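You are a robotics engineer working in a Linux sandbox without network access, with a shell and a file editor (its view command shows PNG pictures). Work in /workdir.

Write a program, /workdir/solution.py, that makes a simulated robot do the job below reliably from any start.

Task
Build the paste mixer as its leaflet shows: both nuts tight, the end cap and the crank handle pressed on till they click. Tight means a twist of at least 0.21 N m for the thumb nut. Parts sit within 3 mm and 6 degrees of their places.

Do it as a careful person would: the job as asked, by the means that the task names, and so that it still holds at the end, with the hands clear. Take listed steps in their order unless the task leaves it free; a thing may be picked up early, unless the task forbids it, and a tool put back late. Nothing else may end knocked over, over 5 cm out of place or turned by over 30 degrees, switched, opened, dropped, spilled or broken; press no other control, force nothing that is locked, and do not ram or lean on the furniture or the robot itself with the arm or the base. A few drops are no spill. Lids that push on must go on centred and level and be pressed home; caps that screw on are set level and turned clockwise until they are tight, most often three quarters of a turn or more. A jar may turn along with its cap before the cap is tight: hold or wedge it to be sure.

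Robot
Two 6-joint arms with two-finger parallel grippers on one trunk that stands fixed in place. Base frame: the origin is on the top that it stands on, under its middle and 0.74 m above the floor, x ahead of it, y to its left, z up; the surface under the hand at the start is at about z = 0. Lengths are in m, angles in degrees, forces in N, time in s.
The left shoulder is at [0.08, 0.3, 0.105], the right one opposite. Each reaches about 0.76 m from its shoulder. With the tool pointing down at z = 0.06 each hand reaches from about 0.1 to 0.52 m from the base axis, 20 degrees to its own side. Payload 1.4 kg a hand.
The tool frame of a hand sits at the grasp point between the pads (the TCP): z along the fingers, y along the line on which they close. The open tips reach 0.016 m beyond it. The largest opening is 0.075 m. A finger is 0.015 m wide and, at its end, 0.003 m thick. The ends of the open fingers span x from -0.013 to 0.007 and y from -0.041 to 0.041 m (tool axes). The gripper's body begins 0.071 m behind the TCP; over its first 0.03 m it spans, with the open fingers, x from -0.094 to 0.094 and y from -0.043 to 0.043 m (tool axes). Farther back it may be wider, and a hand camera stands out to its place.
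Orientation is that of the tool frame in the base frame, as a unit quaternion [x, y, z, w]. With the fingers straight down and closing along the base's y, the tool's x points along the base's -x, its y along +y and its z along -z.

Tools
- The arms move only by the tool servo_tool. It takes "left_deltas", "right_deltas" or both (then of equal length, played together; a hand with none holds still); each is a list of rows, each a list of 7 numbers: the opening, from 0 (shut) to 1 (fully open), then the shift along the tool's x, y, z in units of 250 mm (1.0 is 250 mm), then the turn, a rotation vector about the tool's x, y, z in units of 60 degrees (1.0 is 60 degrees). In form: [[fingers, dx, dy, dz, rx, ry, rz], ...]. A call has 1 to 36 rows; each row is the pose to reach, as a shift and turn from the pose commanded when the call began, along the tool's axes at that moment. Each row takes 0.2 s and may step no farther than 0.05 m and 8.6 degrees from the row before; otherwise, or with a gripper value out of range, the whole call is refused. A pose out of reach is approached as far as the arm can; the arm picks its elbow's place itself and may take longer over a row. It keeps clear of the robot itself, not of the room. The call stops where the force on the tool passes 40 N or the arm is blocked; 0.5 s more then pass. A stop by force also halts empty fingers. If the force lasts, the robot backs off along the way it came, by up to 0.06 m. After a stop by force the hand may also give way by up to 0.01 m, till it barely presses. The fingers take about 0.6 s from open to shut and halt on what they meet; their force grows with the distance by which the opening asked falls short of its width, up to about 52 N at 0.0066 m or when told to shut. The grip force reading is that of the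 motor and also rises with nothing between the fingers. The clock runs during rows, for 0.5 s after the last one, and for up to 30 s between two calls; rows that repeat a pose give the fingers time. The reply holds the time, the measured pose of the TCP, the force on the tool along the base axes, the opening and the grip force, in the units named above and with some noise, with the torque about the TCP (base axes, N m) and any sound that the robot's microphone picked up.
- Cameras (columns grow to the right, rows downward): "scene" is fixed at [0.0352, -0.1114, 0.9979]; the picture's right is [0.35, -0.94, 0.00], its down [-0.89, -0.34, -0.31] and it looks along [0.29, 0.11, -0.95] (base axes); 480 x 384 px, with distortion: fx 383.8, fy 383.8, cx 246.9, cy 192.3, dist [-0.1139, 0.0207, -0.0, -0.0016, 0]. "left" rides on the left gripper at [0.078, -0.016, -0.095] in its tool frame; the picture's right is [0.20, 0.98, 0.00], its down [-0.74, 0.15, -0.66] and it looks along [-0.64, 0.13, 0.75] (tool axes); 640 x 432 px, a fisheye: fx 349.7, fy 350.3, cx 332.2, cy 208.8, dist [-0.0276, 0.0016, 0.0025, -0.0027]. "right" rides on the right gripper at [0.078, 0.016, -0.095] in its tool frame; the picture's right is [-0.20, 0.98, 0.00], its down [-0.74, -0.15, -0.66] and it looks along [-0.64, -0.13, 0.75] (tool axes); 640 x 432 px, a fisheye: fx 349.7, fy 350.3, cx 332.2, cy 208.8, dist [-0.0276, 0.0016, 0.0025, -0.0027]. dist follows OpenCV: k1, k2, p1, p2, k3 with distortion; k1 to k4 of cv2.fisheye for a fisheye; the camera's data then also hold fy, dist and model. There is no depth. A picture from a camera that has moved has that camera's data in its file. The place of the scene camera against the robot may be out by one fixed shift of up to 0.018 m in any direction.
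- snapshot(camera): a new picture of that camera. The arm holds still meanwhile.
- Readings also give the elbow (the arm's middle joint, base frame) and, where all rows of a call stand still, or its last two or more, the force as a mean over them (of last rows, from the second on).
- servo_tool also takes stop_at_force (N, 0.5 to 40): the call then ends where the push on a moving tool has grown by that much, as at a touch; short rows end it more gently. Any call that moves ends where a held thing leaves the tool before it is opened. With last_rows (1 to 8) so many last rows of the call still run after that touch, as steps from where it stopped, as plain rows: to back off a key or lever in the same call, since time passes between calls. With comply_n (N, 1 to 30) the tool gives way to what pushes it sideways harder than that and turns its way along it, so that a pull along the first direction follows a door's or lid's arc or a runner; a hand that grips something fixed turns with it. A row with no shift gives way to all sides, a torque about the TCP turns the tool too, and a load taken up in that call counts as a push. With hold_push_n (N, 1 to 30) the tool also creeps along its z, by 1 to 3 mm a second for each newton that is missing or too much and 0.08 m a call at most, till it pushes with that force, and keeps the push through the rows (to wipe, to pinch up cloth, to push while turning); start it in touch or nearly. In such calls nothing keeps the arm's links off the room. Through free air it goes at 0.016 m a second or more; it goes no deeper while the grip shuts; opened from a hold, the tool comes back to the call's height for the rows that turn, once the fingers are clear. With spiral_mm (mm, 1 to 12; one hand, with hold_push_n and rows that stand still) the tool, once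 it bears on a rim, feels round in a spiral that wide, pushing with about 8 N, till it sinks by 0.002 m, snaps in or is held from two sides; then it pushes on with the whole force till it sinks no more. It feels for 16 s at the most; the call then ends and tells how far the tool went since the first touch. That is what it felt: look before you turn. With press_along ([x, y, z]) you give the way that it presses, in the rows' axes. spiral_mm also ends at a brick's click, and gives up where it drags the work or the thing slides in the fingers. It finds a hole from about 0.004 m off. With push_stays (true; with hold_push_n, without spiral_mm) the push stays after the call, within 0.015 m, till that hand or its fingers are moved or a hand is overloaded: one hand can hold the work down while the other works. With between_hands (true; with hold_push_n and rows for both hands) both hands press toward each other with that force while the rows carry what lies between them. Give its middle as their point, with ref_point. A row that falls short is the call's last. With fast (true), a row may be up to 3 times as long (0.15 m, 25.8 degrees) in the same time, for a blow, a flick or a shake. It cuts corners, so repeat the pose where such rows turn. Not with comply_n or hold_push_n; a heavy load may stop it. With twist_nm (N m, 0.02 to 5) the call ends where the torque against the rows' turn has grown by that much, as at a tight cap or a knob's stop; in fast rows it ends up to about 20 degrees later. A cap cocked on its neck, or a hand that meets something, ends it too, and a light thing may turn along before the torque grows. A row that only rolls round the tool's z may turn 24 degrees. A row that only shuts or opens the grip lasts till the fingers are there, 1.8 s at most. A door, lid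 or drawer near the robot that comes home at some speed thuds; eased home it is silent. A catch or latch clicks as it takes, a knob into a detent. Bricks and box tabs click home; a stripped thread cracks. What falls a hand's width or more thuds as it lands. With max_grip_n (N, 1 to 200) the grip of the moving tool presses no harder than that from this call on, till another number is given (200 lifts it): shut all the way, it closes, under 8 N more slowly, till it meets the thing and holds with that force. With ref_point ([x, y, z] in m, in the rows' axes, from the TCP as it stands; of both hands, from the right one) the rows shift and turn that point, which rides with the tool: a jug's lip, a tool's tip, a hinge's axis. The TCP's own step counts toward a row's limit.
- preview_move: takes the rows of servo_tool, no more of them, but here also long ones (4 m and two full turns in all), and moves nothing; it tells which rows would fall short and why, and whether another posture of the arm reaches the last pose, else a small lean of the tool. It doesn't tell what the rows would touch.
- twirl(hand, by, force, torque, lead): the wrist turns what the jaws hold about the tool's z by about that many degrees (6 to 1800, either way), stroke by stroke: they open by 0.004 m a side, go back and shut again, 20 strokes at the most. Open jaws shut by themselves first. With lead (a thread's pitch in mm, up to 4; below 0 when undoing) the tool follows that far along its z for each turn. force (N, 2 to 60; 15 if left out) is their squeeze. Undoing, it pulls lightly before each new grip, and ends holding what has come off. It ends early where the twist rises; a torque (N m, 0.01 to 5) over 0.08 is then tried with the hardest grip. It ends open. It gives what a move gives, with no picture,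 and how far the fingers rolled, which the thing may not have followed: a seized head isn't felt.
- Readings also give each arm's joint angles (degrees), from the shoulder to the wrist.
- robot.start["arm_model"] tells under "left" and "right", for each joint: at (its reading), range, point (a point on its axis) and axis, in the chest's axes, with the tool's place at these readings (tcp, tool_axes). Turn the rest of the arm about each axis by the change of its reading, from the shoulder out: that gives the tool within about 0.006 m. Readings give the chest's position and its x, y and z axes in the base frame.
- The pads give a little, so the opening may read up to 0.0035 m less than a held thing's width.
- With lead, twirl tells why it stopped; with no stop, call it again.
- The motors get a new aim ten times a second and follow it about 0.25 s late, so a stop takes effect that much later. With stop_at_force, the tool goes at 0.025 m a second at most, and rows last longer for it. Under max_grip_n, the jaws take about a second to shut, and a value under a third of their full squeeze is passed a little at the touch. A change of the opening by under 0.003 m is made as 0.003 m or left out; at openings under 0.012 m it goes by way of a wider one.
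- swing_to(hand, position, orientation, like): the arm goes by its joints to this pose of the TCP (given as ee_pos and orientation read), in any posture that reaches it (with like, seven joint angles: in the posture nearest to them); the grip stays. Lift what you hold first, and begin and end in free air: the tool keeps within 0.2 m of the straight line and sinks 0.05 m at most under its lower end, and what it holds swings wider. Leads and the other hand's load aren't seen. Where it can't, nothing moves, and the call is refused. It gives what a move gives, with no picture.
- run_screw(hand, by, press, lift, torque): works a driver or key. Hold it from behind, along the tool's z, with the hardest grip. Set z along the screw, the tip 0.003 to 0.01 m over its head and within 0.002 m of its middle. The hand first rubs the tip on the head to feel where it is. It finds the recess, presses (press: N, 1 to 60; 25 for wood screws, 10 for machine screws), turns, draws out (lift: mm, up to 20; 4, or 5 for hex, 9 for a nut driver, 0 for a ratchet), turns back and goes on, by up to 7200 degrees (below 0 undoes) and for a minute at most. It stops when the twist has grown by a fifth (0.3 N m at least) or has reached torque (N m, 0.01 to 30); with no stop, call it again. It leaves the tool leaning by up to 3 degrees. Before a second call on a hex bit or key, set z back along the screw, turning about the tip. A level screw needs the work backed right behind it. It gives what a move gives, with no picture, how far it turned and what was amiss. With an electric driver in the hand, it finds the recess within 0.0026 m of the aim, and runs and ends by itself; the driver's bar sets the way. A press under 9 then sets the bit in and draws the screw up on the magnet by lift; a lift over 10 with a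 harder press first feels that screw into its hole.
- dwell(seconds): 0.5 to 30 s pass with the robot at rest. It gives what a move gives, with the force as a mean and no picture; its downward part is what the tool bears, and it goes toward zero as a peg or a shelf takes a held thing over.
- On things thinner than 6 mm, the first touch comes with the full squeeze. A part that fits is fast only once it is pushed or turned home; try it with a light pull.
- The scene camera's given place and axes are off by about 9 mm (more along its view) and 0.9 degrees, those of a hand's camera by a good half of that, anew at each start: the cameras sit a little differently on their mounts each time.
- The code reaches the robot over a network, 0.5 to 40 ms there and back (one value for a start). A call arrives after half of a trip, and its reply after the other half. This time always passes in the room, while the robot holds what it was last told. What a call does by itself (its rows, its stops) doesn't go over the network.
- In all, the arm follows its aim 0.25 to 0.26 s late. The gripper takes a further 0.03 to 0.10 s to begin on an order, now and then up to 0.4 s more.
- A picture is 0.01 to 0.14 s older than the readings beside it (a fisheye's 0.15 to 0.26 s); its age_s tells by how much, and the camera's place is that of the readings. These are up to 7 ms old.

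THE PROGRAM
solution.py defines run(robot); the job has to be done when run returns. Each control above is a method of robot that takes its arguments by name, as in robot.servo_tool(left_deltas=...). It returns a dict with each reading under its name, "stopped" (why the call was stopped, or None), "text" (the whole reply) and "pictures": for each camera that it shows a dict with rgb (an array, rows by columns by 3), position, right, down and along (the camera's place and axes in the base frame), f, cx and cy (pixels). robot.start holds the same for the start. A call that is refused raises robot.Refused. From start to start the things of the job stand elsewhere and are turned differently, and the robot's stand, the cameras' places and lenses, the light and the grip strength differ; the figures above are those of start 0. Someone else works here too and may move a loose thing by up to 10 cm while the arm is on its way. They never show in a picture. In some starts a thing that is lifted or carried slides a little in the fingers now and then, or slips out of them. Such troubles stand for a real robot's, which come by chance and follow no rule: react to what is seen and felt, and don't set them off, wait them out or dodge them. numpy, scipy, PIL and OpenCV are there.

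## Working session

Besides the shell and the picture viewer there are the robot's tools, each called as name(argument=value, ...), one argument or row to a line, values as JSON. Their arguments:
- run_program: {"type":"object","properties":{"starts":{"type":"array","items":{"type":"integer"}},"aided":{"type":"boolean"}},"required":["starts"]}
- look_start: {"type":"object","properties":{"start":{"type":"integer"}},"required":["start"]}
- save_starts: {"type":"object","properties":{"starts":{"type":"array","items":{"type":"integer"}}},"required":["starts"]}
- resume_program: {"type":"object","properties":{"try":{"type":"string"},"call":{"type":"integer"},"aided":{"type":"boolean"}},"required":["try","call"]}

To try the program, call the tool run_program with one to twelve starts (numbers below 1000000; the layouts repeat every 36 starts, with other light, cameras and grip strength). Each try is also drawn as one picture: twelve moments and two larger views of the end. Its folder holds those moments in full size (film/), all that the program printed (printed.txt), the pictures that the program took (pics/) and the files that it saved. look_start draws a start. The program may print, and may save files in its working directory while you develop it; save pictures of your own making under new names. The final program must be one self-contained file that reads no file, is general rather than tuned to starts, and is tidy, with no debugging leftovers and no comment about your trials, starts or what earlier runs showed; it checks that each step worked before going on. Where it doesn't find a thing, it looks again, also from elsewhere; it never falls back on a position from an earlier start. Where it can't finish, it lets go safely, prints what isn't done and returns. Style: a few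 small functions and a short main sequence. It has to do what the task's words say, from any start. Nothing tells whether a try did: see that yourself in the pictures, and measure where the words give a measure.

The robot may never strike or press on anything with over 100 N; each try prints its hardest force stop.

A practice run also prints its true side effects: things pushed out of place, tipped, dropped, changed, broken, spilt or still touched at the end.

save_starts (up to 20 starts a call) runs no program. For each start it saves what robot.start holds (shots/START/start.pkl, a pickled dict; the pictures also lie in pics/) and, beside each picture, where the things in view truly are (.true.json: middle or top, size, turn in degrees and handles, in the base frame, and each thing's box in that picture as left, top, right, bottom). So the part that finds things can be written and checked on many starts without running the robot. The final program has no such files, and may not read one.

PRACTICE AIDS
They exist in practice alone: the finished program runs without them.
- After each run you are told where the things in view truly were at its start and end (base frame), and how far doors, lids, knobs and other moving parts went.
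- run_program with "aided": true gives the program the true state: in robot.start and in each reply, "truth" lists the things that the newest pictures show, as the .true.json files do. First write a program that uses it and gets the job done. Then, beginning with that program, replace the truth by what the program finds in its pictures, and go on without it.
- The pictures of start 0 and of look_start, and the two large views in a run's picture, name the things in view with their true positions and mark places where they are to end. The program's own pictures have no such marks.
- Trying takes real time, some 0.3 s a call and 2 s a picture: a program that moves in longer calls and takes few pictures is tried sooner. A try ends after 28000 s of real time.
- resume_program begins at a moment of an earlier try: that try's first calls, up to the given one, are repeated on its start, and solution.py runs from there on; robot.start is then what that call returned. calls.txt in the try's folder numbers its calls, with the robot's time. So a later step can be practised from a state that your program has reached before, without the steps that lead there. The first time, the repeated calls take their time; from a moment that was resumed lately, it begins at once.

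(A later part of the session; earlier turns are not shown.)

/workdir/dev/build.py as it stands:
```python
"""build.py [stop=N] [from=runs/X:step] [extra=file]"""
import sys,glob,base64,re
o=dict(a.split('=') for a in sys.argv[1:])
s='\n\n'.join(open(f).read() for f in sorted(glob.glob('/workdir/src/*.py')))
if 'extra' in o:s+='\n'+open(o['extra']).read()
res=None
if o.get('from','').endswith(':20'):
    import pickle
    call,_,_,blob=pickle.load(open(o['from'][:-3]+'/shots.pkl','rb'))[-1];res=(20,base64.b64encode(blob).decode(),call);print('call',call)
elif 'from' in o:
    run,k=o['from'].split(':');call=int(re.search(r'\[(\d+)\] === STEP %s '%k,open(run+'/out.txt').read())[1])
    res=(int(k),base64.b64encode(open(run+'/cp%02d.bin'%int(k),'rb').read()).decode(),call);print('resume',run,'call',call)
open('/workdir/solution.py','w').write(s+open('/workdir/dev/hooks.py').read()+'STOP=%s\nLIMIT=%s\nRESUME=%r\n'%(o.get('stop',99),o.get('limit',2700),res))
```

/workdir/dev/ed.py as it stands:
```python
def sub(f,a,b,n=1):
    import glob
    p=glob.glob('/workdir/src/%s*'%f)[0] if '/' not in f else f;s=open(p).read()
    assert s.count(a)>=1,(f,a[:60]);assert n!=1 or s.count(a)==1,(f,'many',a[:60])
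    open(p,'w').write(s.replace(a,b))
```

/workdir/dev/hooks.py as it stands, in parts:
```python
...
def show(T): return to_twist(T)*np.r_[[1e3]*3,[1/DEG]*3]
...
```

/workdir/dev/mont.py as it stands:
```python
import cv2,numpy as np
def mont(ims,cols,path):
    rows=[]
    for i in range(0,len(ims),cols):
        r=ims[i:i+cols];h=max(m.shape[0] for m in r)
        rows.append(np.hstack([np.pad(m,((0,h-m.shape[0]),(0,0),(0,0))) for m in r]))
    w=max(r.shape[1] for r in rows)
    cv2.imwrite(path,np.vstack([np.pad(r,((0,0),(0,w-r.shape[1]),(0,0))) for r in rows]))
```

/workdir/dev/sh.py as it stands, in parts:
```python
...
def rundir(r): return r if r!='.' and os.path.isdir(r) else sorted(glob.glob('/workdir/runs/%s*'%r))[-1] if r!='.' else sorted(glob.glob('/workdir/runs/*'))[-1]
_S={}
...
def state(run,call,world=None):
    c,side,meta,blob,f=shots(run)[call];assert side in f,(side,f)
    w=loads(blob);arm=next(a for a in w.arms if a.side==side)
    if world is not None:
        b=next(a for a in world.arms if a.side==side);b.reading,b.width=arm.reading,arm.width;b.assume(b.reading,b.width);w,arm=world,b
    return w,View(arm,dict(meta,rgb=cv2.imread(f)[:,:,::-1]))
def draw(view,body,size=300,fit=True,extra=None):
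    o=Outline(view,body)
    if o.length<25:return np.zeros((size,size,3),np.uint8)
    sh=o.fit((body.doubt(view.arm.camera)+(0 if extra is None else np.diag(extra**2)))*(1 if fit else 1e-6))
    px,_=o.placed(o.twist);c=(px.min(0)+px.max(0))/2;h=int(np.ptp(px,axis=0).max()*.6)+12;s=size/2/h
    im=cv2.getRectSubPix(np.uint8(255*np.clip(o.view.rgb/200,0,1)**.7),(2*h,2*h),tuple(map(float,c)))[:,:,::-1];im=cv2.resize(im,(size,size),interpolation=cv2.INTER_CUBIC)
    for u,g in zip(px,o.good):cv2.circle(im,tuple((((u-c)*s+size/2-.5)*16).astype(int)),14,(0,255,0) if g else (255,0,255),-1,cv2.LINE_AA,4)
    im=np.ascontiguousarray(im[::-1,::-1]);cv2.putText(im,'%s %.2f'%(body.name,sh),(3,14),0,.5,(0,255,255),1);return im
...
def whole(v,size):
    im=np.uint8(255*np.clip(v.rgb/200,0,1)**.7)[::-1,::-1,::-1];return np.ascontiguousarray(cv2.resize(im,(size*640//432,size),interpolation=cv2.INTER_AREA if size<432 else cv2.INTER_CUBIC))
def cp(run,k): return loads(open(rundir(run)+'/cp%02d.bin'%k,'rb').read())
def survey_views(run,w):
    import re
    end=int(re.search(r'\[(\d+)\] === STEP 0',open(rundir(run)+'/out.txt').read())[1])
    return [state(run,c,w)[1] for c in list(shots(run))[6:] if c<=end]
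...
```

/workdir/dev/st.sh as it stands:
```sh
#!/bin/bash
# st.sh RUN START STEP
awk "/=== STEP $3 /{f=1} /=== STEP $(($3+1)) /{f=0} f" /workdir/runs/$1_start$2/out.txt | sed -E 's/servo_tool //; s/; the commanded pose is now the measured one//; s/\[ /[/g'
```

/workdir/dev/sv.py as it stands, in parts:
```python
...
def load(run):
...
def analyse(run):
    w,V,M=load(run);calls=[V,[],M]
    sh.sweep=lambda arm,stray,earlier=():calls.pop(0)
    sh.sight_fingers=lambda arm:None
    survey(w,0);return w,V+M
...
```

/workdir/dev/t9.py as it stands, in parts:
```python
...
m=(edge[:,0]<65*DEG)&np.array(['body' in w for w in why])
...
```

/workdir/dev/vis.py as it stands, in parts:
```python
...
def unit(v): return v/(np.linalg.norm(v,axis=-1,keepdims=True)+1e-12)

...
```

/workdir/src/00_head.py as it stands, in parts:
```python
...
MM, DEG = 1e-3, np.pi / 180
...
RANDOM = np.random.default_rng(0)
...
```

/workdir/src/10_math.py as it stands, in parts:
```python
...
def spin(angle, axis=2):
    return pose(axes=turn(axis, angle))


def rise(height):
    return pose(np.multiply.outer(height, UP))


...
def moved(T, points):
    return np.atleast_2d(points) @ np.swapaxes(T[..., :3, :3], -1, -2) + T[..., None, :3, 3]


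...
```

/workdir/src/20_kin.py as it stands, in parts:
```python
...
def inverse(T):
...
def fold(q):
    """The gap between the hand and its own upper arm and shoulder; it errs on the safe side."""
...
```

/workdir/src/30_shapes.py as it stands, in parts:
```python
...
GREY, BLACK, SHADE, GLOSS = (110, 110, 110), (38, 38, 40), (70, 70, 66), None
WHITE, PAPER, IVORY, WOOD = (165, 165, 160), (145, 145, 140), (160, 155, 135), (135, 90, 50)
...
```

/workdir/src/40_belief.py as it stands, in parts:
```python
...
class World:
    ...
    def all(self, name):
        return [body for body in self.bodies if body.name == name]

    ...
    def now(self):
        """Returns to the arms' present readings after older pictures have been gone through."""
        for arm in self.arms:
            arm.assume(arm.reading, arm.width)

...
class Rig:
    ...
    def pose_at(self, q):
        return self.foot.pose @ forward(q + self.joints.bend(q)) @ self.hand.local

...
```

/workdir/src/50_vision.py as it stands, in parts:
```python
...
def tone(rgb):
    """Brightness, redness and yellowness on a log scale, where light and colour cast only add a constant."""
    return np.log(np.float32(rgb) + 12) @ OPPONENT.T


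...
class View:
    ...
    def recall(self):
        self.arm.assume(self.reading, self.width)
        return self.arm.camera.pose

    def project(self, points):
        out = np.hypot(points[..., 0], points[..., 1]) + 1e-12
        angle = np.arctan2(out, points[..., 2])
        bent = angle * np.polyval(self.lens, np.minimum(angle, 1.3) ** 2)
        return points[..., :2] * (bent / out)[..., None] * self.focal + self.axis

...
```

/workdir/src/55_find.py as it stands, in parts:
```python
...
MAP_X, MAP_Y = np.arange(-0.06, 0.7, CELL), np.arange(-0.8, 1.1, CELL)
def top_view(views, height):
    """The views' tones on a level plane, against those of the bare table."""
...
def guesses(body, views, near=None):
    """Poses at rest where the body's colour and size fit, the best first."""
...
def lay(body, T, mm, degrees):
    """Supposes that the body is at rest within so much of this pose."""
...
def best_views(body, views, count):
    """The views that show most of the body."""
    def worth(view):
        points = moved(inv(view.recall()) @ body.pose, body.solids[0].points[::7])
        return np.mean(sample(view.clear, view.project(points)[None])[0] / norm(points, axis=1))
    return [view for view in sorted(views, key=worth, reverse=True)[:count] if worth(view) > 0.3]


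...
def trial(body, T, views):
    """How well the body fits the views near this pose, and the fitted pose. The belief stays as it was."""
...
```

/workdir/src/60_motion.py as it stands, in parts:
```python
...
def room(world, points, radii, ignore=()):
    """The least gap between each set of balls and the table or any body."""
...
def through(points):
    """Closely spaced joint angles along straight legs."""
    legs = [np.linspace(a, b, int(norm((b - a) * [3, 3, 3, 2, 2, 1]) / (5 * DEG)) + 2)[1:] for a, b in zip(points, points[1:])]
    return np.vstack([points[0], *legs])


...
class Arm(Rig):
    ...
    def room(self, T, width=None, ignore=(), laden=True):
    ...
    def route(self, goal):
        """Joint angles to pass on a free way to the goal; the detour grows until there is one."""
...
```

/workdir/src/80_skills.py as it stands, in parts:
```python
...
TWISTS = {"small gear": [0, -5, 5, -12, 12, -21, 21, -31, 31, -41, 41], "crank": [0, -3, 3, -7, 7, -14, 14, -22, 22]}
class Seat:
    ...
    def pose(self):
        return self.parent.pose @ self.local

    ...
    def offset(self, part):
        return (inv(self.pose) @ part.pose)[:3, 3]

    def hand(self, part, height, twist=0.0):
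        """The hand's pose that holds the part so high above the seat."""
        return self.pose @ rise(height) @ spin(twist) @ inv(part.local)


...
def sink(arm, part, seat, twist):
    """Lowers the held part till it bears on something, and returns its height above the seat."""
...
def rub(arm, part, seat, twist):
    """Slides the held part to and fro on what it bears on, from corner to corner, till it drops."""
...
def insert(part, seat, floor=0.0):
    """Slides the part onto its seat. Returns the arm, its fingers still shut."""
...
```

View /workdir/view/m.png

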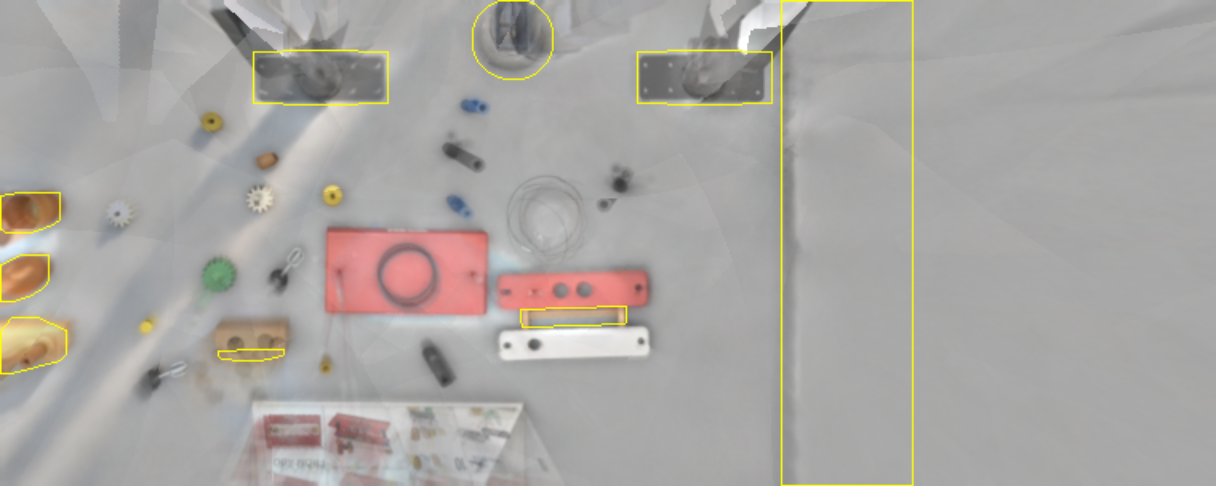

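```bash
cd /workdir && cat > /tmp/v.py <<'E'
import sys,re;sys.path.insert(0,'/workdir/dev')
from sh import *
r='050_start359';w=cp(r,0);V=survey_views(r,w);w.now()
g=[b for b in w.all('small gear') if not b.known][0]
p=top_view(V,.01)
print('want',tone(IVORY)-tone(GREY))
for x,y in ((.274,-.613),(.251,-.395)):
    d=np.hypot(MAP_X[:,None]-x,MAP_Y-y);print(p[d<.016].mean(0),p[(d>.025)&(d<.035)].mean(0))
print([np.int32(T[:2,3]/MM) for T in guesses(g,V)])
print(trial(g,pose([.274,-.613,0]),V)[0])
lay(g,pose([.274,-.613,0]),3,10)
B=best_views(g,V,4)
mont([draw(v,g,300) for v in B]+[whole(v,300) for v in B[:2]],4,'/workdir/view/m.png')
P=pickle.load(open(rundir(r)+'/plays.pkl','rb'))
for p in P:
    if 630<p[0]<645 or 680<p[0]<692:print(p[0],p[1],p[2]/DEG)
E
python3 /tmp/v.py
```

```text
want [0.13 0.03 0.13]
[ 0.01 -0.01 -0.01] [-0.02 -0.   -0.  ]
[0.07 0.04 0.11] [0.02 0.01 0.02]
[array([ 225, -362], dtype=int32), array([ 117, -272], dtype=int32), array([ 325, -425], dtype=int32), array([ 442, -547], dtype=int32), array([ 157, -312], dtype=int32), array([ 500, -590], dtype=int32), array([ 542, -620], dtype=int32), array([ 112, -400], dtype=int32), array([-29, 377], dtype=int32), array([445, -72], dtype=int32), array([ -47, -432], dtype=int32), array([ 522, -397], dtype=int32), array([-47, 324], dtype=int32)]
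0.0
633 left [-41.22  12.    70.    80.   -25.    90.  ]
636 left [-56.69  12.    70.    80.   -25.    90.  ]
639 left [-62.96 -15.    95.    84.   -20.   100.  ]
642 left [ 10. -40. 112.  84.   0.   0.]
643 right [-9.35 18.09 80.52 64.39 -4.77  7.12]
683 left [-57.49  12.    70.    80.   -25.    90.  ]
686 left [-65.68 -15.    95.    84.   -20.   100.  ]
689 left [ 10. -40. 112.  84.   0.   0.]
690 right [-13.64  10.98  92.48  54.49 -10.37  25.  ]
```

View /workdir/view/m.png

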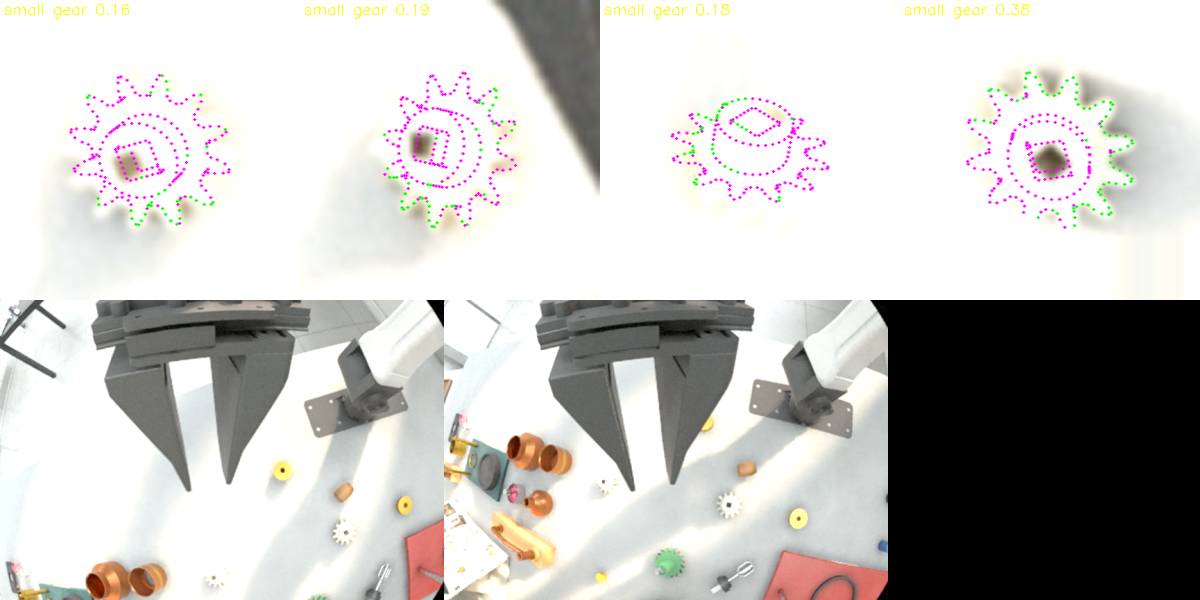

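```bash
cd /workdir && cat > /tmp/v.py <<'E'
import sys,re;sys.path.insert(0,'/workdir/dev')
from sh import *
r='050_start359';w=cp(r,0);V=survey_views(r,w);w.now()
g=[b for b in w.all('small gear') if not b.known][0]
lay(g,pose([.274,-.613,0]),3,10)
B=best_views(g,V,6);ims=[]
for v in B:
    c=v.project(moved(inv(v.recall()),g.centre))[0];im=cv2.getRectSubPix(v.rgb,(80,80),tuple(map(float,c)));print(im[40,10:70:5].T)
    ims.append(cv2.resize(im[::-1,::-1,::-1],(213,213),interpolation=cv2.INTER_CUBIC))
a=np.hstack(ims+[0*ims[0]]*(6-len(ims)));b=np.hstack([v.rgb[::-1,::-1,::-1] for v in B[:2]])
cv2.imwrite('/workdir/view/m.png',np.vstack([a,b[:,:a.shape[1]]]))
E
python3 /tmp/v.py | head -6
```

```text
[[244 233 219 255 254 255 253 142 255 242 202 229]
 [236 227 210 255 255 254 254 128 255 241 197 223]
 [218 209 194 243 236 247 249 102 248 219 182 206]]
[[ 50 239 224 226 255 255 255  74 255 208 198 224]
 [ 50 232 218 210 254 255 255  63 255 205 197 219]
 [ 46 216 200 181 223 249 247  42 242 192 187 204]]
```

View /workdir/view/m.png

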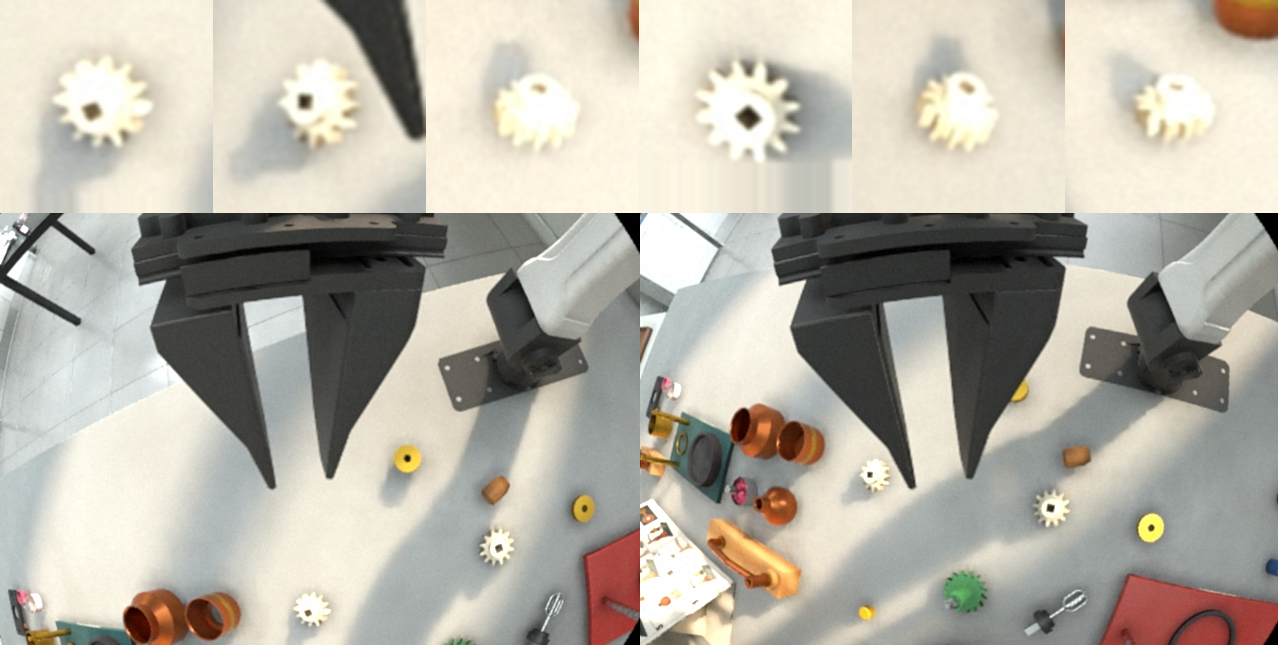

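```bash
cd /workdir && cat > dev/sun.py <<'E'
import glob,cv2,numpy as np,os
R=[]
for d in sorted(glob.glob('/workdir/runs/0[345]*_start*')):
    fs=sorted((f for f in glob.glob(d+'/pics/*.png') if 'scene' not in f),key=lambda f:int(os.path.basename(f).split('_')[0]))[8:36:3]
    if len(fs)<8 or not os.path.exists(d+'/cp00.bin'): continue
    I=[cv2.imread(f)[20:200,100:540,1] for f in fs]
    R.append((max(np.percentile(i,70) for i in I),max((i>250).mean() for i in I),d[-12:]))
print(len(R))
for r in sorted(R)[::-1][:22]:print('%d %.2f %s'%r,end=' | ')
E
python3 dev/sun.py; cat > /tmp/e.py <<'E'
import sys;sys.path.insert(0,'/workdir/dev')
from ed import sub
sub('50','''class View:
''','''def unclipped(rgb):
    """Gives back to pixels at the top of the camera's range what a pale, warm thing in strong light has lost there."""
    glare = np.clip((np.float32(rgb[..., :2].min(-1, keepdims=True)) - 243) / 12, 0, 1)
    return np.uint16(rgb * (1 + glare * np.float32([0.3, 0.27, 0.08])))


class View:
''')
sub('50','np.ascontiguousarray(picture["rgb"], np.uint8)','unclipped(np.ascontiguousarray(picture["rgb"]))')
E
cat > /tmp/g.py <<'E'
import sys;sys.path.insert(0,'/workdir/dev')
from sv import *
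for s in sys.argv[1:]:
    log=[];sh.note=lambda *a:log.append(a);analyse('/workdir/runs/'+s);print(s,' '.join('%s %.2f'%(a[1][:2]+a[1][-2:],a[2]) for a in log[:-2] if a[0]=='locate'),flush=True);sh._S.clear()
E
```

```text
68
233 0.02 050_start359 | 212 0.20 045_start180 | 198 0.11 045_start153 | 195 0.04 037_start112 | 194 0.01 /048_start69 | 192 0.13 043_start227 | 192 0.01 /048_start70 | 190 0.01 /037_start95 | 187 0.01 045_start130 | 182 0.00 050_start350 | 181 0.00 050_start357 | 179 0.00 050_start331 | 179 0.00 043_start128 | 179 0.00 037_start110 | 178 0.11 043_start193 | 178 0.00 /048_start24 | 172 0.00 050_start355 | 171 0.02 050_start339 | 171 0.00 /048_start65 | 170 0.00 037_start109 | 170 0.00 050_start348 | 169 0.01 /048_start61 | 
```

```bash
cd /workdir && A="050_start359 045_start180 045_start153 048_start69"; B="043_start227 048_start70 043_start193 050_start350"; (python3 /tmp/g.py $A > /tmp/a0 2>&1 & python3 /tmp/g.py $B > /tmp/b0 2>&1; wait); python3 /tmp/e.py; (python3 /tmp/g.py $A > /tmp/a1 2>&1 & python3 /tmp/g.py $B > /tmp/b1 2>&1; wait); paste -d'\n' <(cat /tmp/a0 /tmp/b0) <(cat /tmp/a1 /tmp/b1) | cut -c1-230
```

```text
050_start359 deck 0.95 coer 0.98 stnd 0.89 bowl 0.98 drar 0.89 love 0.98 love 0.95 crnk 0.94 shve 0.92 shve 0.89 beer 0.97 beer 0.93 smar 0.78 smar 0.00 nuut 0.85 nuut 1.00 hale 0.99 caap 0.95 bush 0.83
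050_start359 deck 0.95 coer 0.98 stnd 0.89 bowl 1.01 drar 0.89 love 0.96 love 0.99 crnk 0.94 shve 0.92 shve 0.89 beer 0.97 beer 0.94 smar 0.84 smar 0.61 nuut 0.96 nuut 1.00 hale 0.99 caap 0.95 bush 0.83
045_start180 deck 0.97 coer 0.98 stnd 0.89 bowl 1.08 drar 0.87 love 1.00 love 1.00 crnk 0.89 shve 0.91 shve 0.95 beer 0.95 beer 0.97 smar 0.94 smar 1.02 nuut 1.00 nuut 0.99 hale 0.99 caap 0.88 bush 0.83
045_start180 deck 0.97 coer 0.98 stnd 0.90 bowl 1.08 drar 0.87 love 1.00 love 1.00 crnk 0.89 shve 0.91 shve 0.95 beer 0.95 beer 0.98 smar 0.94 smar 1.02 nuut 1.00 nuut 0.99 hale 0.99 caap 0.88 bush 0.84
045_start153 deck 0.97 coer 0.99 stnd 0.85 bowl 0.95 drar 0.88 love 0.98 love 0.98 crnk 0.90 shve 0.96 shve 0.95 beer 0.98 beer 0.95 smar 0.98 smar 0.87 nuut 1.00 nuut 0.80 hale 1.00 caap 1.00 bush 0.83
045_start153 deck 0.97 coer 0.99 stnd 0.85 bowl 0.93 drar 0.88 love 0.98 love 0.98 crnk 0.90 shve 0.96 shve 0.96 beer 0.98 beer 0.95 smar 0.98 smar 0.94 nuut 1.00 nuut 0.81 hale 1.00 caap 1.00 bush 0.83
048_start69 deck 0.97 coer 0.94 stnd 0.91 bowl 1.11 drar 0.90 love 0.97 love 0.98 crnk 0.96 shve 0.99 shve 0.99 beer 0.92 beer 0.95 smar 1.05 smar 1.07 nuut 0.97 nuut 0.83 hale 1.00 caap 0.98 bush 1.02
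048_start69 deck 0.97 coer 0.94 stnd 0.91 bowl 1.10 drar 0.90 love 0.97 love 0.98 crnk 0.96 shve 0.99 shve 0.99 beer 0.92 beer 0.95 smar 0.99 smar 1.07 nuut 0.99 nuut 0.96 hale 1.00 caap 0.98 bush 1.03
043_start227 deck 0.95 coer 0.90 stnd 0.86 bowl 0.91 drar 0.89 love 0.98 love 0.98 crnk 0.90 shve 0.88 shve 1.00 beer 0.90 beer 0.89 smar 0.89 smar 0.83 nuut 0.97 nuut 0.98 hale 0.97 caap 0.99 bush 0.97
043_start227 deck 0.95 coer 0.88 stnd 0.87 bowl 0.93 drar 0.88 love 0.99 love 0.98 crnk 0.90 shve 0.88 shve 0.99 beer 0.90 beer 0.88 smar 0.90 smar 0.86 nuut 0.97 nuut 0.98 hale 0.97 caap 0.98 bush 0.96
048_start70 deck 0.94 coer 0.94 stnd 0.89 bowl 0.91 drar 0.87 love 0.98 love 0.97 crnk 0.95 shve 0.95 shve 0.96 beer 0.98 beer 0.95 smar 1.03 smar 1.00 nuut 0.96 nuut 0.86 hale 1.00 caap 0.97 bush 0.96
048_start70 deck 0.94 coer 0.94 stnd 0.89 bowl 0.90 drar 0.87 love 0.98 love 0.97 crnk 0.95 shve 0.95 shve 0.96 beer 0.98 beer 0.95 smar 1.02 smar 0.97 nuut 0.96 nuut 0.91 hale 1.00 caap 0.97 bush 1.05
043_start193 deck 0.98 coer 0.98 stnd 0.98 bowl 1.17 drar 0.84 love 0.97 love 0.98 crnk 0.93 shve 0.97 shve 0.96 beer 0.96 beer 0.98 smar 0.93 smar 0.86 nuut 1.00 nuut 1.00 hale 0.99 caap 0.99 bush 1.07
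043_start193 deck 0.98 coer 0.98 stnd 0.98 bowl 1.16 drar 0.84 love 0.97 love 0.98 crnk 0.93 shve 0.97 shve 0.96 beer 0.96 beer 0.98 smar 0.92 smar 0.86 nuut 1.00 nuut 1.00 hale 0.99 caap 0.99 bush 1.07
050_start350 deck 0.97 coer 0.97 stnd 0.85 bowl 0.92 drar 0.93 love 0.95 love 0.97 crnk 0.91 shve 0.93 shve 0.93 beer 0.96 beer 0.97 smar 0.86 smar 0.81 nuut 0.98 nuut 0.99 hale 1.00 caap 0.99 bush 1.03
050_start350 deck 0.97 coer 0.97 stnd 0.86 bowl 0.91 drar 0.93 love 0.95 love 0.97 crnk 0.91 shve 0.94 shve 0.93 beer 0.96 beer 0.96 smar 0.86 smar 0.81 nuut 0.98 nuut 0.99 hale 1.00 caap 0.99 bush 1.03
```

```bash
cd /workdir && cat > /tmp/v.py <<'E'
import sys,re;sys.path.insert(0,'/workdir/dev')
from sh import *
import sh
for lo,G in ((243,[.3,.27,.08]),(243,[.4,.34,.05]),(243,[.3,.24,0]),(235,[.4,.34,.05]),(235,[.3,.24,0]),(235,[.5,.42,.1]),(225,[.4,.34,.05])):
    sh.unclipped=lambda rgb:np.uint16(rgb*(1+np.clip((np.float32(rgb[..., :2].min(-1, keepdims=True)) - lo) / (255-lo), 0, 1)*np.float32(G)))
    out=[]
    for r in ('050_start359','043_start227','045_start180'):
        w=cp(r,0);V=survey_views(r,w);w.now()
        for g in w.all('small gear')+w.all('cover')+w.all('bowl'):
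            T=g.pose if g.known else pose([.274,-.613,0]);k=g.known;g.known=False
            rank=[i for i,U in enumerate(guesses(g,V)) if norm((U-T)[:2,3])<.015][:1]
            out.append('%.2f%s'%(trial(g,T,V)[0],rank));g.known=k
        out.append('|')
    print(lo,G,*out,flush=True)
E
python3 /tmp/v.py
```

```text
Traceback (most recent call last):
  File "/tmp/v.py", line 11, in <module>
    rank=[i for i,U in enumerate(guesses(g,V)) if norm((U-T)[:2,3])<.015][:1]
                                 ~~~~~~~^^^^^
  File "/workdir/src/55_find.py", line 47, in guesses
    for i, j in np.argwhere((best == cv2.dilate(best, np.ones((15, 15)))) & (best > 0.08) & allowed):
                            ~~~~~~~~~~~~~~~~~~~~~~~~~~~~~~~~~~~~~~~~~~~~~~~~~~~~~~~~~~~~~~^~~~~~~~~
ValueError: operands could not be broadcast together with shapes (304,760) (664,) 
```

```bash
cd /workdir && sed -i 's/w=cp(r,0);V/w=cp(r,0);w.area=True;V/' /tmp/v.py && python3 /tmp/v.py
```

```text
243 [0.3, 0.27, 0.08] 0.84[3] 0.68[0] 0.98[0] 1.00[0] | 0.91[0] 0.85[2] 0.88[0] 0.93[0] | 0.94[1] 1.02[1] 0.99[0] 1.08[0] |
243 [0.4, 0.34, 0.05] 0.83[5] 0.71[0] 0.98[0] 1.00[0] | 0.91[0] 0.86[7] 0.88[0] 0.93[0] | 0.93[1] 1.02[1] 0.99[0] 1.08[0] |
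243 [0.3, 0.24, 0] 0.84[6] 0.66[0] 0.98[0] 1.00[0] | 0.91[1] 0.86[5] 0.87[0] 0.93[0] | 0.94[1] 1.02[1] 0.99[0] 1.09[0] |
235 [0.4, 0.34, 0.05] 0.84[6] 0.61[0] 0.98[0] 0.99[0] | 0.91[0] 0.86[5] 0.89[0] 0.93[0] | 0.94[1] 1.02[1] 0.99[0] 1.08[0] |
235 [0.3, 0.24, 0] 0.84[6] 0.60[0] 0.98[0] 1.01[0] | 0.91[0] 0.86[6] 0.89[0] 0.93[0] | 0.94[1] 1.02[1] 0.99[0] 1.08[0] |
235 [0.5, 0.42, 0.1] 0.83[7] 0.62[0] 0.98[0] 1.01[0] | 0.91[0] 0.85[5] 0.89[0] 0.93[0] | 0.94[1] 1.02[1] 0.98[0] 1.08[0] |
225 [0.4, 0.34, 0.05] 0.85[8] 0.48[1] 0.98[0] 1.01[0] | 0.93[0] 0.86[3] 0.90[0] 0.94[0] | 0.94[2] 1.02[2] 0.98[0] 1.08[0] |
```

```bash
cd /workdir && cat > /tmp/v.py <<'E'
import sys,re;sys.path.insert(0,'/workdir/dev')
from sh import *
w,v=state('050_start359',641);a=v.arm
goal=np.radians([10,-40,112,84,0,0]);P=through([inverse(a.aim),goal])
print((a.room(a.pose_at(P))/MM).round());print((fold(P)/MM).round())
for b in w.bodies:
    if b.known and b not in (a.hand,*a.fingers):
        g=a.room(a.pose_at(P),ignore=[c for c in w.bodies if c is not b]).min()
        if g<.019:print(b.name,b.centre,g)
print(sum(a.route(goal) is not None for _ in range(5)))
E
python3 /tmp/v.py
```

```text
[20. 20. 18. 17. 16. 15. 14. 13. 13. 12. 11. 11. 11. 10. 10. 10. 10. 10. 11. 11. 12. 12. 13. 14. 15. 16. 17. 18. 20. 20. 20. 20. 20. 20. 20. 20. 20. 20. 20. 20. 20. 20. 20. 20. 20. 20. 20. 20. 20.
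 20. 20. 20. 20. 20.]
[158. 158. 157. 157. 157. 157. 156. 156. 156. 155. 155. 152. 149. 146. 143. 139. 136. 133. 130. 126. 123. 120. 117. 113. 110. 107. 104. 101.  98.  95.  91.  88.  85.  82.  78.  74.  69.  64.  60.
  55.  51.  47.  42.  39.  35.  31.  28.  25.  22.  20.  18.  16.  15.  14.]
obstacle [0.3  0.52 0.45] 0.010161431708273272
0
```

```bash
cd /workdir && cat > /tmp/e.py <<'E'
import sys;sys.path.insert(0,'/workdir/dev')
from ed import sub
sub('60','''        for detour in np.linspace(0, 1, 250) ** 0.7:
''','''        for k, detour in enumerate(np.linspace(0, 1, 330) ** 0.7):
''')
sub('60','''            sideways = RANDOM.normal([0, -40, -10, 0, 0, 0], [15, 20, 25, 20, 15, 15], (2, 6)) * DEG
''','''            sideways = RANDOM.normal([0, -40, -10, 0, 0, 0] if k % 4 else 0, [15, 20, 25, 20, 15, 15], (2, 6)) * DEG
''')
sub('80','''TWISTS = {"small gear": [0, -5, 5, -12, 12, -21, 21, -31, 31, -41, 41], "crank": [0, -3, 3, -7, 7, -14, 14, -22, 22]}
''','''TWISTS = {"small gear": [0, -5, 5, -12, 12, -21, 21, -31, 31, -41, 41], "crank": [0, -3, 3, -7, 7, -14, 14, -22, 22]}
SHIFTS = [0, 1.5, -1.5, 3, 0, -3, 4.5, 6]
''')
sub('80','''    def hand(self, part, height, twist=0.0):
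        """The hand's pose that holds the part so high above the seat."""
        return self.pose @ rise(height) @ spin(twist) @ inv(part.local)
''','''    def hand(self, part, height, skew=np.eye(4)):
        """The hand's pose that holds the part so high above the seat."""
        return self.pose @ rise(height) @ skew @ inv(part.local)
''')
sub('80','def sink(arm, part, seat, twist):','def sink(arm, part, seat, skew):')
sub('80','seat.hand(part, goal, twist)','seat.hand(part, goal, skew)')
sub('80','"twist %.0f" % (twist / DEG)','"skew", show(skew)[[0, 1, 5]]')
sub('80','def rub(arm, part, seat, twist):','def rub(arm, part, seat, skew):')
sub('80','start[2] - MM, twist)','start[2] - MM, skew)')
sub('80','''def ease_down(arm, part, seat, floor):''','''def skews(arm, part, seat):
    """What to try in turn: a square is twisted, and anything else shifted along the line of sight, which is least sure."""
    if part.name in TWISTS:
        return spin(np.radians(TWISTS[part.name]))
    return pose(-np.outer(SHIFTS, unit(seat.offset(arm.camera) * [1, 1, 0])) * MM)


def ease_down(arm, part, seat, floor):''')
sub('80','''    low_catch = part.name in ("cover", "beater")
    for tries, twist in enumerate(np.radians(TWISTS.get(part.name, [0, 0, 0, 0]))):
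''','''    lowest_catch = {"beater": 3.2, "cover": 4}.get(part.name, 6)
    for tries, skew in enumerate(skews(arm, part, seat)):
''')
sub('80','above, twist)','above, skew)',2)
sub('80','''sink(arm, part, seat, twist) > floor + min(2.5 + tries, 4 if low_catch else 6) * MM''','''sink(arm, part, seat, skew) > floor + min(2.5 + tries, lowest_catch) * MM''')
sub('80','if not rub(arm, part, seat, twist)','if not rub(arm, part, seat, skew)')
sub('80','''        if not dropped_onto_seat:
            raise
    if norm(seat.offset(part)[:2]) > 7 * MM:''','''        would_hook_the_deck = part.name == "beater" and norm(seat.offset(part)) < 20 * MM
        if not (dropped_onto_seat or would_hook_the_deck):
            raise
    if norm(seat.offset(part)[:2]) > 9 * MM:''')
E
python3 /tmp/e.py; python3 /tmp/v.py | tail -1; for a in "348 0" "339 1" "356 12" "348 17" "350 17"; do echo "## $a"; dev/st.sh 050 $a | grep -E "sunk|lined|FITTED" | cut -c1-130; done
```

```text
5
## 348 0
[158] lined up [-0.3 -0. 116.8]
[170] sunk [1.6 -0.2 55.2] twist 0 [-0.5, 1.0, 0.1] | err [-0.3 1.7 1.2] tilt 1/1
[179] sunk [2.1 1.2 41.7] twist 0 [1.2, 0.6, 1.3] | err [-1.6 1.5 0.7] tilt 1/1
[190] sunk [1.9 0.9 33.1] twist 0 [1.2, 0.8, 1.4] | err [-1.3 1.5 1.1] tilt 1/1
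[211] sunk [1.7 0.9 34.4] twist 0 [2.4, 1.7, 2.0] | err [-1.2 1.2 0.4] tilt 1/1
[221] sunk [1.6 1.1 0.3] twist 0 [0.3, 0.2, 4.2] | err [-1.5 1. 0.4] tilt 1/1
[225] FITTED long sleeve 0.75 [2.3 0.8 -0. 0.1 -0.4 -0.2] | err [-1.6 1.9 -0. ] tilt 0/0
## 339 1
[214] lined up [-0. -0.2 117. ]
[224] sunk [1.5 1.7 48.9] twist 0 [2.7, 2.4, 4.8] | err [-1.4 1.5 0.9] tilt 1/1
[229] sunk [1.9 2.1 37.1] twist 0 [2.3, 3.0, 2.7] | err [-1.6 1.9 1.1] tilt 1/1
[237] sunk [1.7 2. 13.5] twist 0 [-0.1, 0.0, 0.4] | err [-1.6 1.9 0.6] tilt 1/1
[243] sunk [1.6 3. 2.9] twist 0 [0.7, 1.0, 1.9] | err [-2.5 1.9 -0.1] tilt 1/1
[247] sunk [1.8 2.9 0.4] twist 0 [-2.2, -2.8, -0.2] | err [-2.3 2. 0.4] tilt 2/1
[251] FITTED long sleeve 0.78 [2. 1.5 -0.6 0.9 -1.1 -0.2] | err [-0.1 0.7 -0.6] tilt 1/0
## 356 12
[685] lined up [4.2 -1.3 42.7]
[689] sunk [-2.4 1.2 20.4] twist 0 [2.5, -0.4, 5.3] | err [-0.4 0.2 1.9] tilt 1/9 dyaw 0
[700] sunk [-1.9 0.7 18.6] twist 0 [-0.7, -0.8, 2.2] | err [-0.8 -0.3 2.1] tilt 1/8 dyaw 0
[708] sunk [-0.6 0.2 0.2] twist 0 [1.5, -0.7, 3.4] | err [0.4 0.1 -0.3] tilt 1/1 dyaw -0
[712] FITTED cover 0.58 [-0.1 0.1 0.4 0.1 0.2 -0.1] | err [-0. 0.1 -0.1] tilt 0/0 dyaw -0
## 348 17
[1111] lined up [-0.3 -0.2 21.9]
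[1112] sunk [2.2 -2.8 19.9] twist 0 [3.8, -3.0, 4.5] | -
[1132] sunk [1.8 -1.8 20.2] twist 0 [0.1, -1.6, 4.5] | -
[1149] sunk [2.2 -1.8 20.3] twist 0 [1.2, -2.6, 3.2] | -
[1171] sunk [1.6 -0.9 2.4] twist 0 [0.5, -0.9, 1.5] | -
[1175] FITTED handle 0.64 [1.4 -1.5 2.6 -0.9 -1. 0.1] | -
[1191] FITTED handle 0.99 [-1.1 1.3 -1.4 1.1 -4.1 0. ] | -
## 350 17
[1098] lined up [0.1 0.3 23.1]
[1099] sunk [1.9 0.5 22. ] twist 0 [1.8, -0.4, 2.3] | -
[1117] sunk [1.7 2.3 22.3] twist 0 [2.2, -0.7, 2.5] | -
[1136] sunk [1.9 0.7 19.8] twist 0 [4.5, 0.5, 4.7] | -
[1139] sunk [0.2 1. 3.9] twist 0 [5.6, 0.0, 4.7] | -
[1143] FITTED handle 0.67 [0.6 0.5 2.9 0.8 -0.9 0.1] | -
[1158] FITTED handle 0.69 [0.3 -0.3 -0. 0.8 -0.6 0.2] | -
```

```bash
cd /workdir && cat > /tmp/e.py <<'E'
import sys;sys.path.insert(0,'/workdir/dev')
from ed import sub
sub('80','''SHIFTS = [0, 1.5, -1.5, 3, 0, -3, 4.5, 6]
''','')
sub('80','''    return pose(-np.outer(SHIFTS, unit(seat.offset(arm.camera) * [1, 1, 0])) * MM)''',
'''    shifts = [0, 2.5, 4.5, -2, 1, 6, 3.5, -4] if part.name == "beater" else [0, 0, 1.5, -1.5, 2.5, -2.5]
    return pose(-np.outer(shifts, unit(seat.offset(arm.camera) * [1, 1, 0])) * MM)''')
sub('80','''            if not rub(arm, part, seat, skew):
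''','''            if seat.guides(part):
                skew = pose(seat.offset(part) * [0.8, 0.8, 0], skew[:3, :3])
            if not rub(arm, part, seat, skew):
''')
sub('80','''            above = max(height, seat.depth * (height > seat.depth - 6 * MM)) + 3.5 * MM
''','''            above = (height if seat.guides(part) else max(height, seat.depth)) + 3.5 * MM
''')
sub('80','''    def hand(self, part,''','''    def guides(self, part):
        return self.offset(part)[2] < self.depth - 6 * MM

    def hand(self, part,''')
sub('55','possible[:8 + 8 * body.handled]','possible[:16]')
E
python3 /tmp/e.py; grep -n "def ease_down" -A 28 src/80_skills.py; for a in "050 352 9" "048 28 9"; do echo "## $a"; dev/st.sh $a | grep -E "sunk|lined|FITTED|square|parent|plan" | cut -c1-130; done
```

```text
173:def ease_down(arm, part, seat, floor):
174-    """Lowers the held part onto its seat; where it catches, it is rubbed about, then lifted and tried afresh."""
175-    lowest_catch = {"beater": 3.2, "cover": 4}.get(part.name, 6)
176-    for tries, skew in enumerate(skews(arm, part, seat)):
177-        if tries:
178-            height = seat.offset(part)[2]
179-            above = (height if seat.guides(part) else max(height, seat.depth)) + 3.5 * MM
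180-            T = seat.hand(part, above, skew)
181-            if slack(arm.reading_for(T)) < 0 or arm.room(T, laden=False) < -MM:
182-                continue
183-            arm.lead = np.zeros(6)
184-            arm.lift(above - height + MM)
185-            part.loosen(spread([1, 0.2, 1], [1, 3, 1]), arm.pads)
186-            sight_seat(arm, seat)
187-            arm.settle(seat.hand(part, above, skew), 0.8 * MM)
188-        while sink(arm, part, seat, skew) > floor + min(2.5 + tries, lowest_catch) * MM and not arm.empty:
189-            if seat.guides(part):
190-                skew = pose(seat.offset(part) * [0.8, 0.8, 0], skew[:3, :3])
191-            if not rub(arm, part, seat, skew):
192-                break
193-        else:
194-            return
195-    raise Setback("the %s does not go down" % part.name)
196-
197-
198-def let_go(arm):
199-    part = arm.load
200-    arm.lead = np.zeros(6)
201-    arm.glide(arm.hand.pose)
## 050 352 9
[590] plan small gear right cost 2.0 2 tilt 39 aside 0
[605] plan small gear right cost 3.1 2 tilt 43 aside 0
[609] square ['0.19', '0.09', '0.12']
[612] square ['0.13', '0.04', '0.06']
[625] parent 1.00 [-18.5 -0.1 -50.1 -0.1 -0.1 149.7] | err [0.1 -0.8 -0.1] tilt 0/0 dyaw -0
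[631] parent 0.97 [-18.5 -0.2 -50.1 -0.2 -0.1 149.8] | err [0. -0.8 -0.1] tilt 0/0 dyaw -0
[635] lined up [-0.1 0.2 21.3]
[637] sunk [5. -0.6 17.9] twist 0 [2.0, 1.7, 3.9] | err [-1. 0.9 -0.2] tilt 1/1 dyaw 30
[650] parent 0.98 [-18.4 -0. -50.1 -0.3 0.2 149.9] | err [0.2 -0.5 -0.1] tilt 0/0 dyaw -0
[656] sunk [5.3 -1.3 17.6] twist -5 [2.2, 2.8, 2.3] | err [-0.8 -0.8 -0.5] tilt 1/1 dyaw 30
[669] parent 0.93 [-18.4 -0.2 -50.1 -0.5 0.1 149.7] | err [0. -0.7 -0.1] tilt 0/0 dyaw -0
[674] sunk [3.9 -0.3 18. ] twist 5 [4.4, 4.1, 3.8] | err [0.6 1.5 -0.1] tilt 1/0 dyaw 30
[687] parent 0.95 [-18.3 -0.2 -50.1 -0.5 0.1 149.7] | err [0.1 -0.7 -0.1] tilt 0/0 dyaw -0
[692] sunk [3.6 -0.8 18. ] twist -12 [1.6, 1.3, 2.8] | err [-0.7 -0.2 -0.1] tilt 1/1 dyaw 30
[705] parent 0.98 [-18.2 -0.3 -50.1 -0.5 -0.1 149.7] | err [-0.8 0.1 -0.1] tilt 0/0 dyaw -0
[709] sunk [2.8 0.2 17.8] twist 12 [2.7, 2.0, 2.7] | err [0.4 1.3 -0.3] tilt 1/1 dyaw 30
[722] parent 0.94 [-18.1 -0.2 -50.2 -0.6 -0.1 149.6] | err [0.3 -0.7 -0.1] tilt 0/0 dyaw -0
[728] sunk [4.4 0.4 17.6] twist -21 [1.2, 1.7, 2.9] | err [0.1 -0. -0.5] tilt 1/1 dyaw 30
[741] parent 0.90 [-18. -0.3 -50.2 -0.7 0.1 149.8] | err [0.4 -0.7 -0.1] tilt 0/0 dyaw -0
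[749] sunk [2.7 -0.3 17.8] twist 21 [6.8, 5.8, 4.8] | err [0.9 0.9 -0.3] tilt 1/0 dyaw 30
[754] sunk [1.4 0.8 9.1] twist 21 [3.6, 3.2, 3.7] | err [0.4 0.4 -0. ] tilt 0/1 dyaw 30
[762] sunk [1. -0.5 -0.6] twist 21 [-4.6, -3.2, -0.2] | err [-0.5 -0.8 -0.6] tilt 0/0 dyaw 29
[766] square ['0.23', '0.17', '0.53'] CHANGED
[766] FITTED small gear 1.08 [1.3 -0.6 -0.2 -0.6 -0.9 81.2] | err [-0.5 -0.6 -0.2] tilt 1/0 dyaw -1
## 048 28 9
[588] plan small gear right cost 2.2 2 tilt 40 aside 0
[603] plan small gear right cost 1.5 2 tilt 35 aside 0
[607] square ['0.12', '0.03', '0.04']
[610] square ['0.08', '0.03', '0.03']
[623] parent 0.95 [-18.8 0.1 -50. -0.2 -0.2 119.5] | err [-0.4 0.2 -0.2] tilt 1/0 dyaw 0
[628] parent 0.92 [-18.9 0.2 -50. -0.4 -0.2 119.5] | err [-0.5 0.4 -0.2] tilt 1/0 dyaw 0
[635] lined up [0.2 0.7 24.7]
[637] sunk [0.7 -0. 17.6] twist 0 [2.2, 1.6, 3.3] | err [-0.2 0.7 0.4] tilt 1/1 dyaw 31
[650] parent 1.00 [-18.7 0.3 -50. -0.4 0.2 119.5] | err [-0.2 0.7 -0.2] tilt 0/0 dyaw 0
[658] sunk [0.8 0.6 18.3] twist -5 [-0.3, -1.5, 1.3] | err [-1.3 0. 0.1] tilt 1/0 dyaw 30
[671] parent 0.95 [-18.3 0.3 -50. -0.1 0.5 119.5] | err [0.4 0.7 -0.2] tilt 0/0 dyaw 0
[678] sunk [3.1 0.5 18.8] twist 5 [3.0, 2.0, 2.7] | err [0.5 1.3 0.6] tilt 1/0 dyaw 31
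[691] parent 1.00 [-18.2 0. -50.1 -0. 0.4 119.4] | err [-0.4 0.3 -0.2] tilt 0/0 dyaw 0
[695] sunk [3.6 -0. 18.9] twist -12 [4.2, 8.1, 6.2] | err [0. 0.4 0.6] tilt 1/1 dyaw 30
[708] parent 0.96 [-18.2 -0.2 -50.1 -0.2 0.3 119.5] | err [0.5 0.1 -0.2] tilt 0/0 dyaw -1
[714] sunk [2.1 1. 18.5] twist 12 [4.8, 6.8, 5.2] | err [0.5 0.5 0.3] tilt 1/0 dyaw 30
[727] parent 1.00 [-18. -0.4 -50.1 -0.1 0.3 119.4] | err [-0.3 -0.1 -0.2] tilt 0/0 dyaw 1
[731] sunk [1.7 0.1 17.8] twist -21 [-5.2, -7.9, -2.8] | err [-0.1 -0.7 -0.4] tilt 1/0 dyaw 30
[744] parent 0.92 [-17.9 -0.5 -50.2 -0.2 0.4 119.4] | err [-0.3 -0.1 -0.2] tilt 0/0 dyaw 0
[749] sunk [1.4 0.6 17. ] twist 21 [0.6, 1.8, 2.9] | err [0.6 -0.1 -0.2] tilt 1/0 dyaw 31
[752] sunk [1.9 2.4 9.4] twist 21 [-3.2, -3.4, -0.3] | err [-0. -0.6 0.2] tilt 1/1 dyaw 31
[765] parent 0.91 [-18. -0.5 -50.2 -0.4 0.5 119.4] | err [0.6 0. -0.2] tilt 0/0 dyaw 9
[770] sunk [0.7 0.6 0.5] twist -31 [1.8, 2.6, 2.8] | err [-0.3 -0.5 0.3] tilt 0/0 dyaw 30
[774] square ['0.14', '0.10', '0.41'] CHANGED
[774] FITTED small gear 0.77 [1. -0.2 0.1 -0. -0.7 29.2] | err [0.2 0.1 -0.1] tilt 0/0 dyaw 1
```

```bash
cd /workdir && sed -i 's/"small gear": \[0, -5, 5, -12, 12, -21, 21, -31, 31, -41, 41\]/"small gear": [0, -5, 5, -29, 29, -12, 12, -21, 21, -40, 40]/' src/80_skills.py && python3 dev/final.py && python3 dev/build.py limit=5000
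```

```text
undefined set()
unused {None, '_'}
attrs never read set()
2065 lines; longest 129
[]
```

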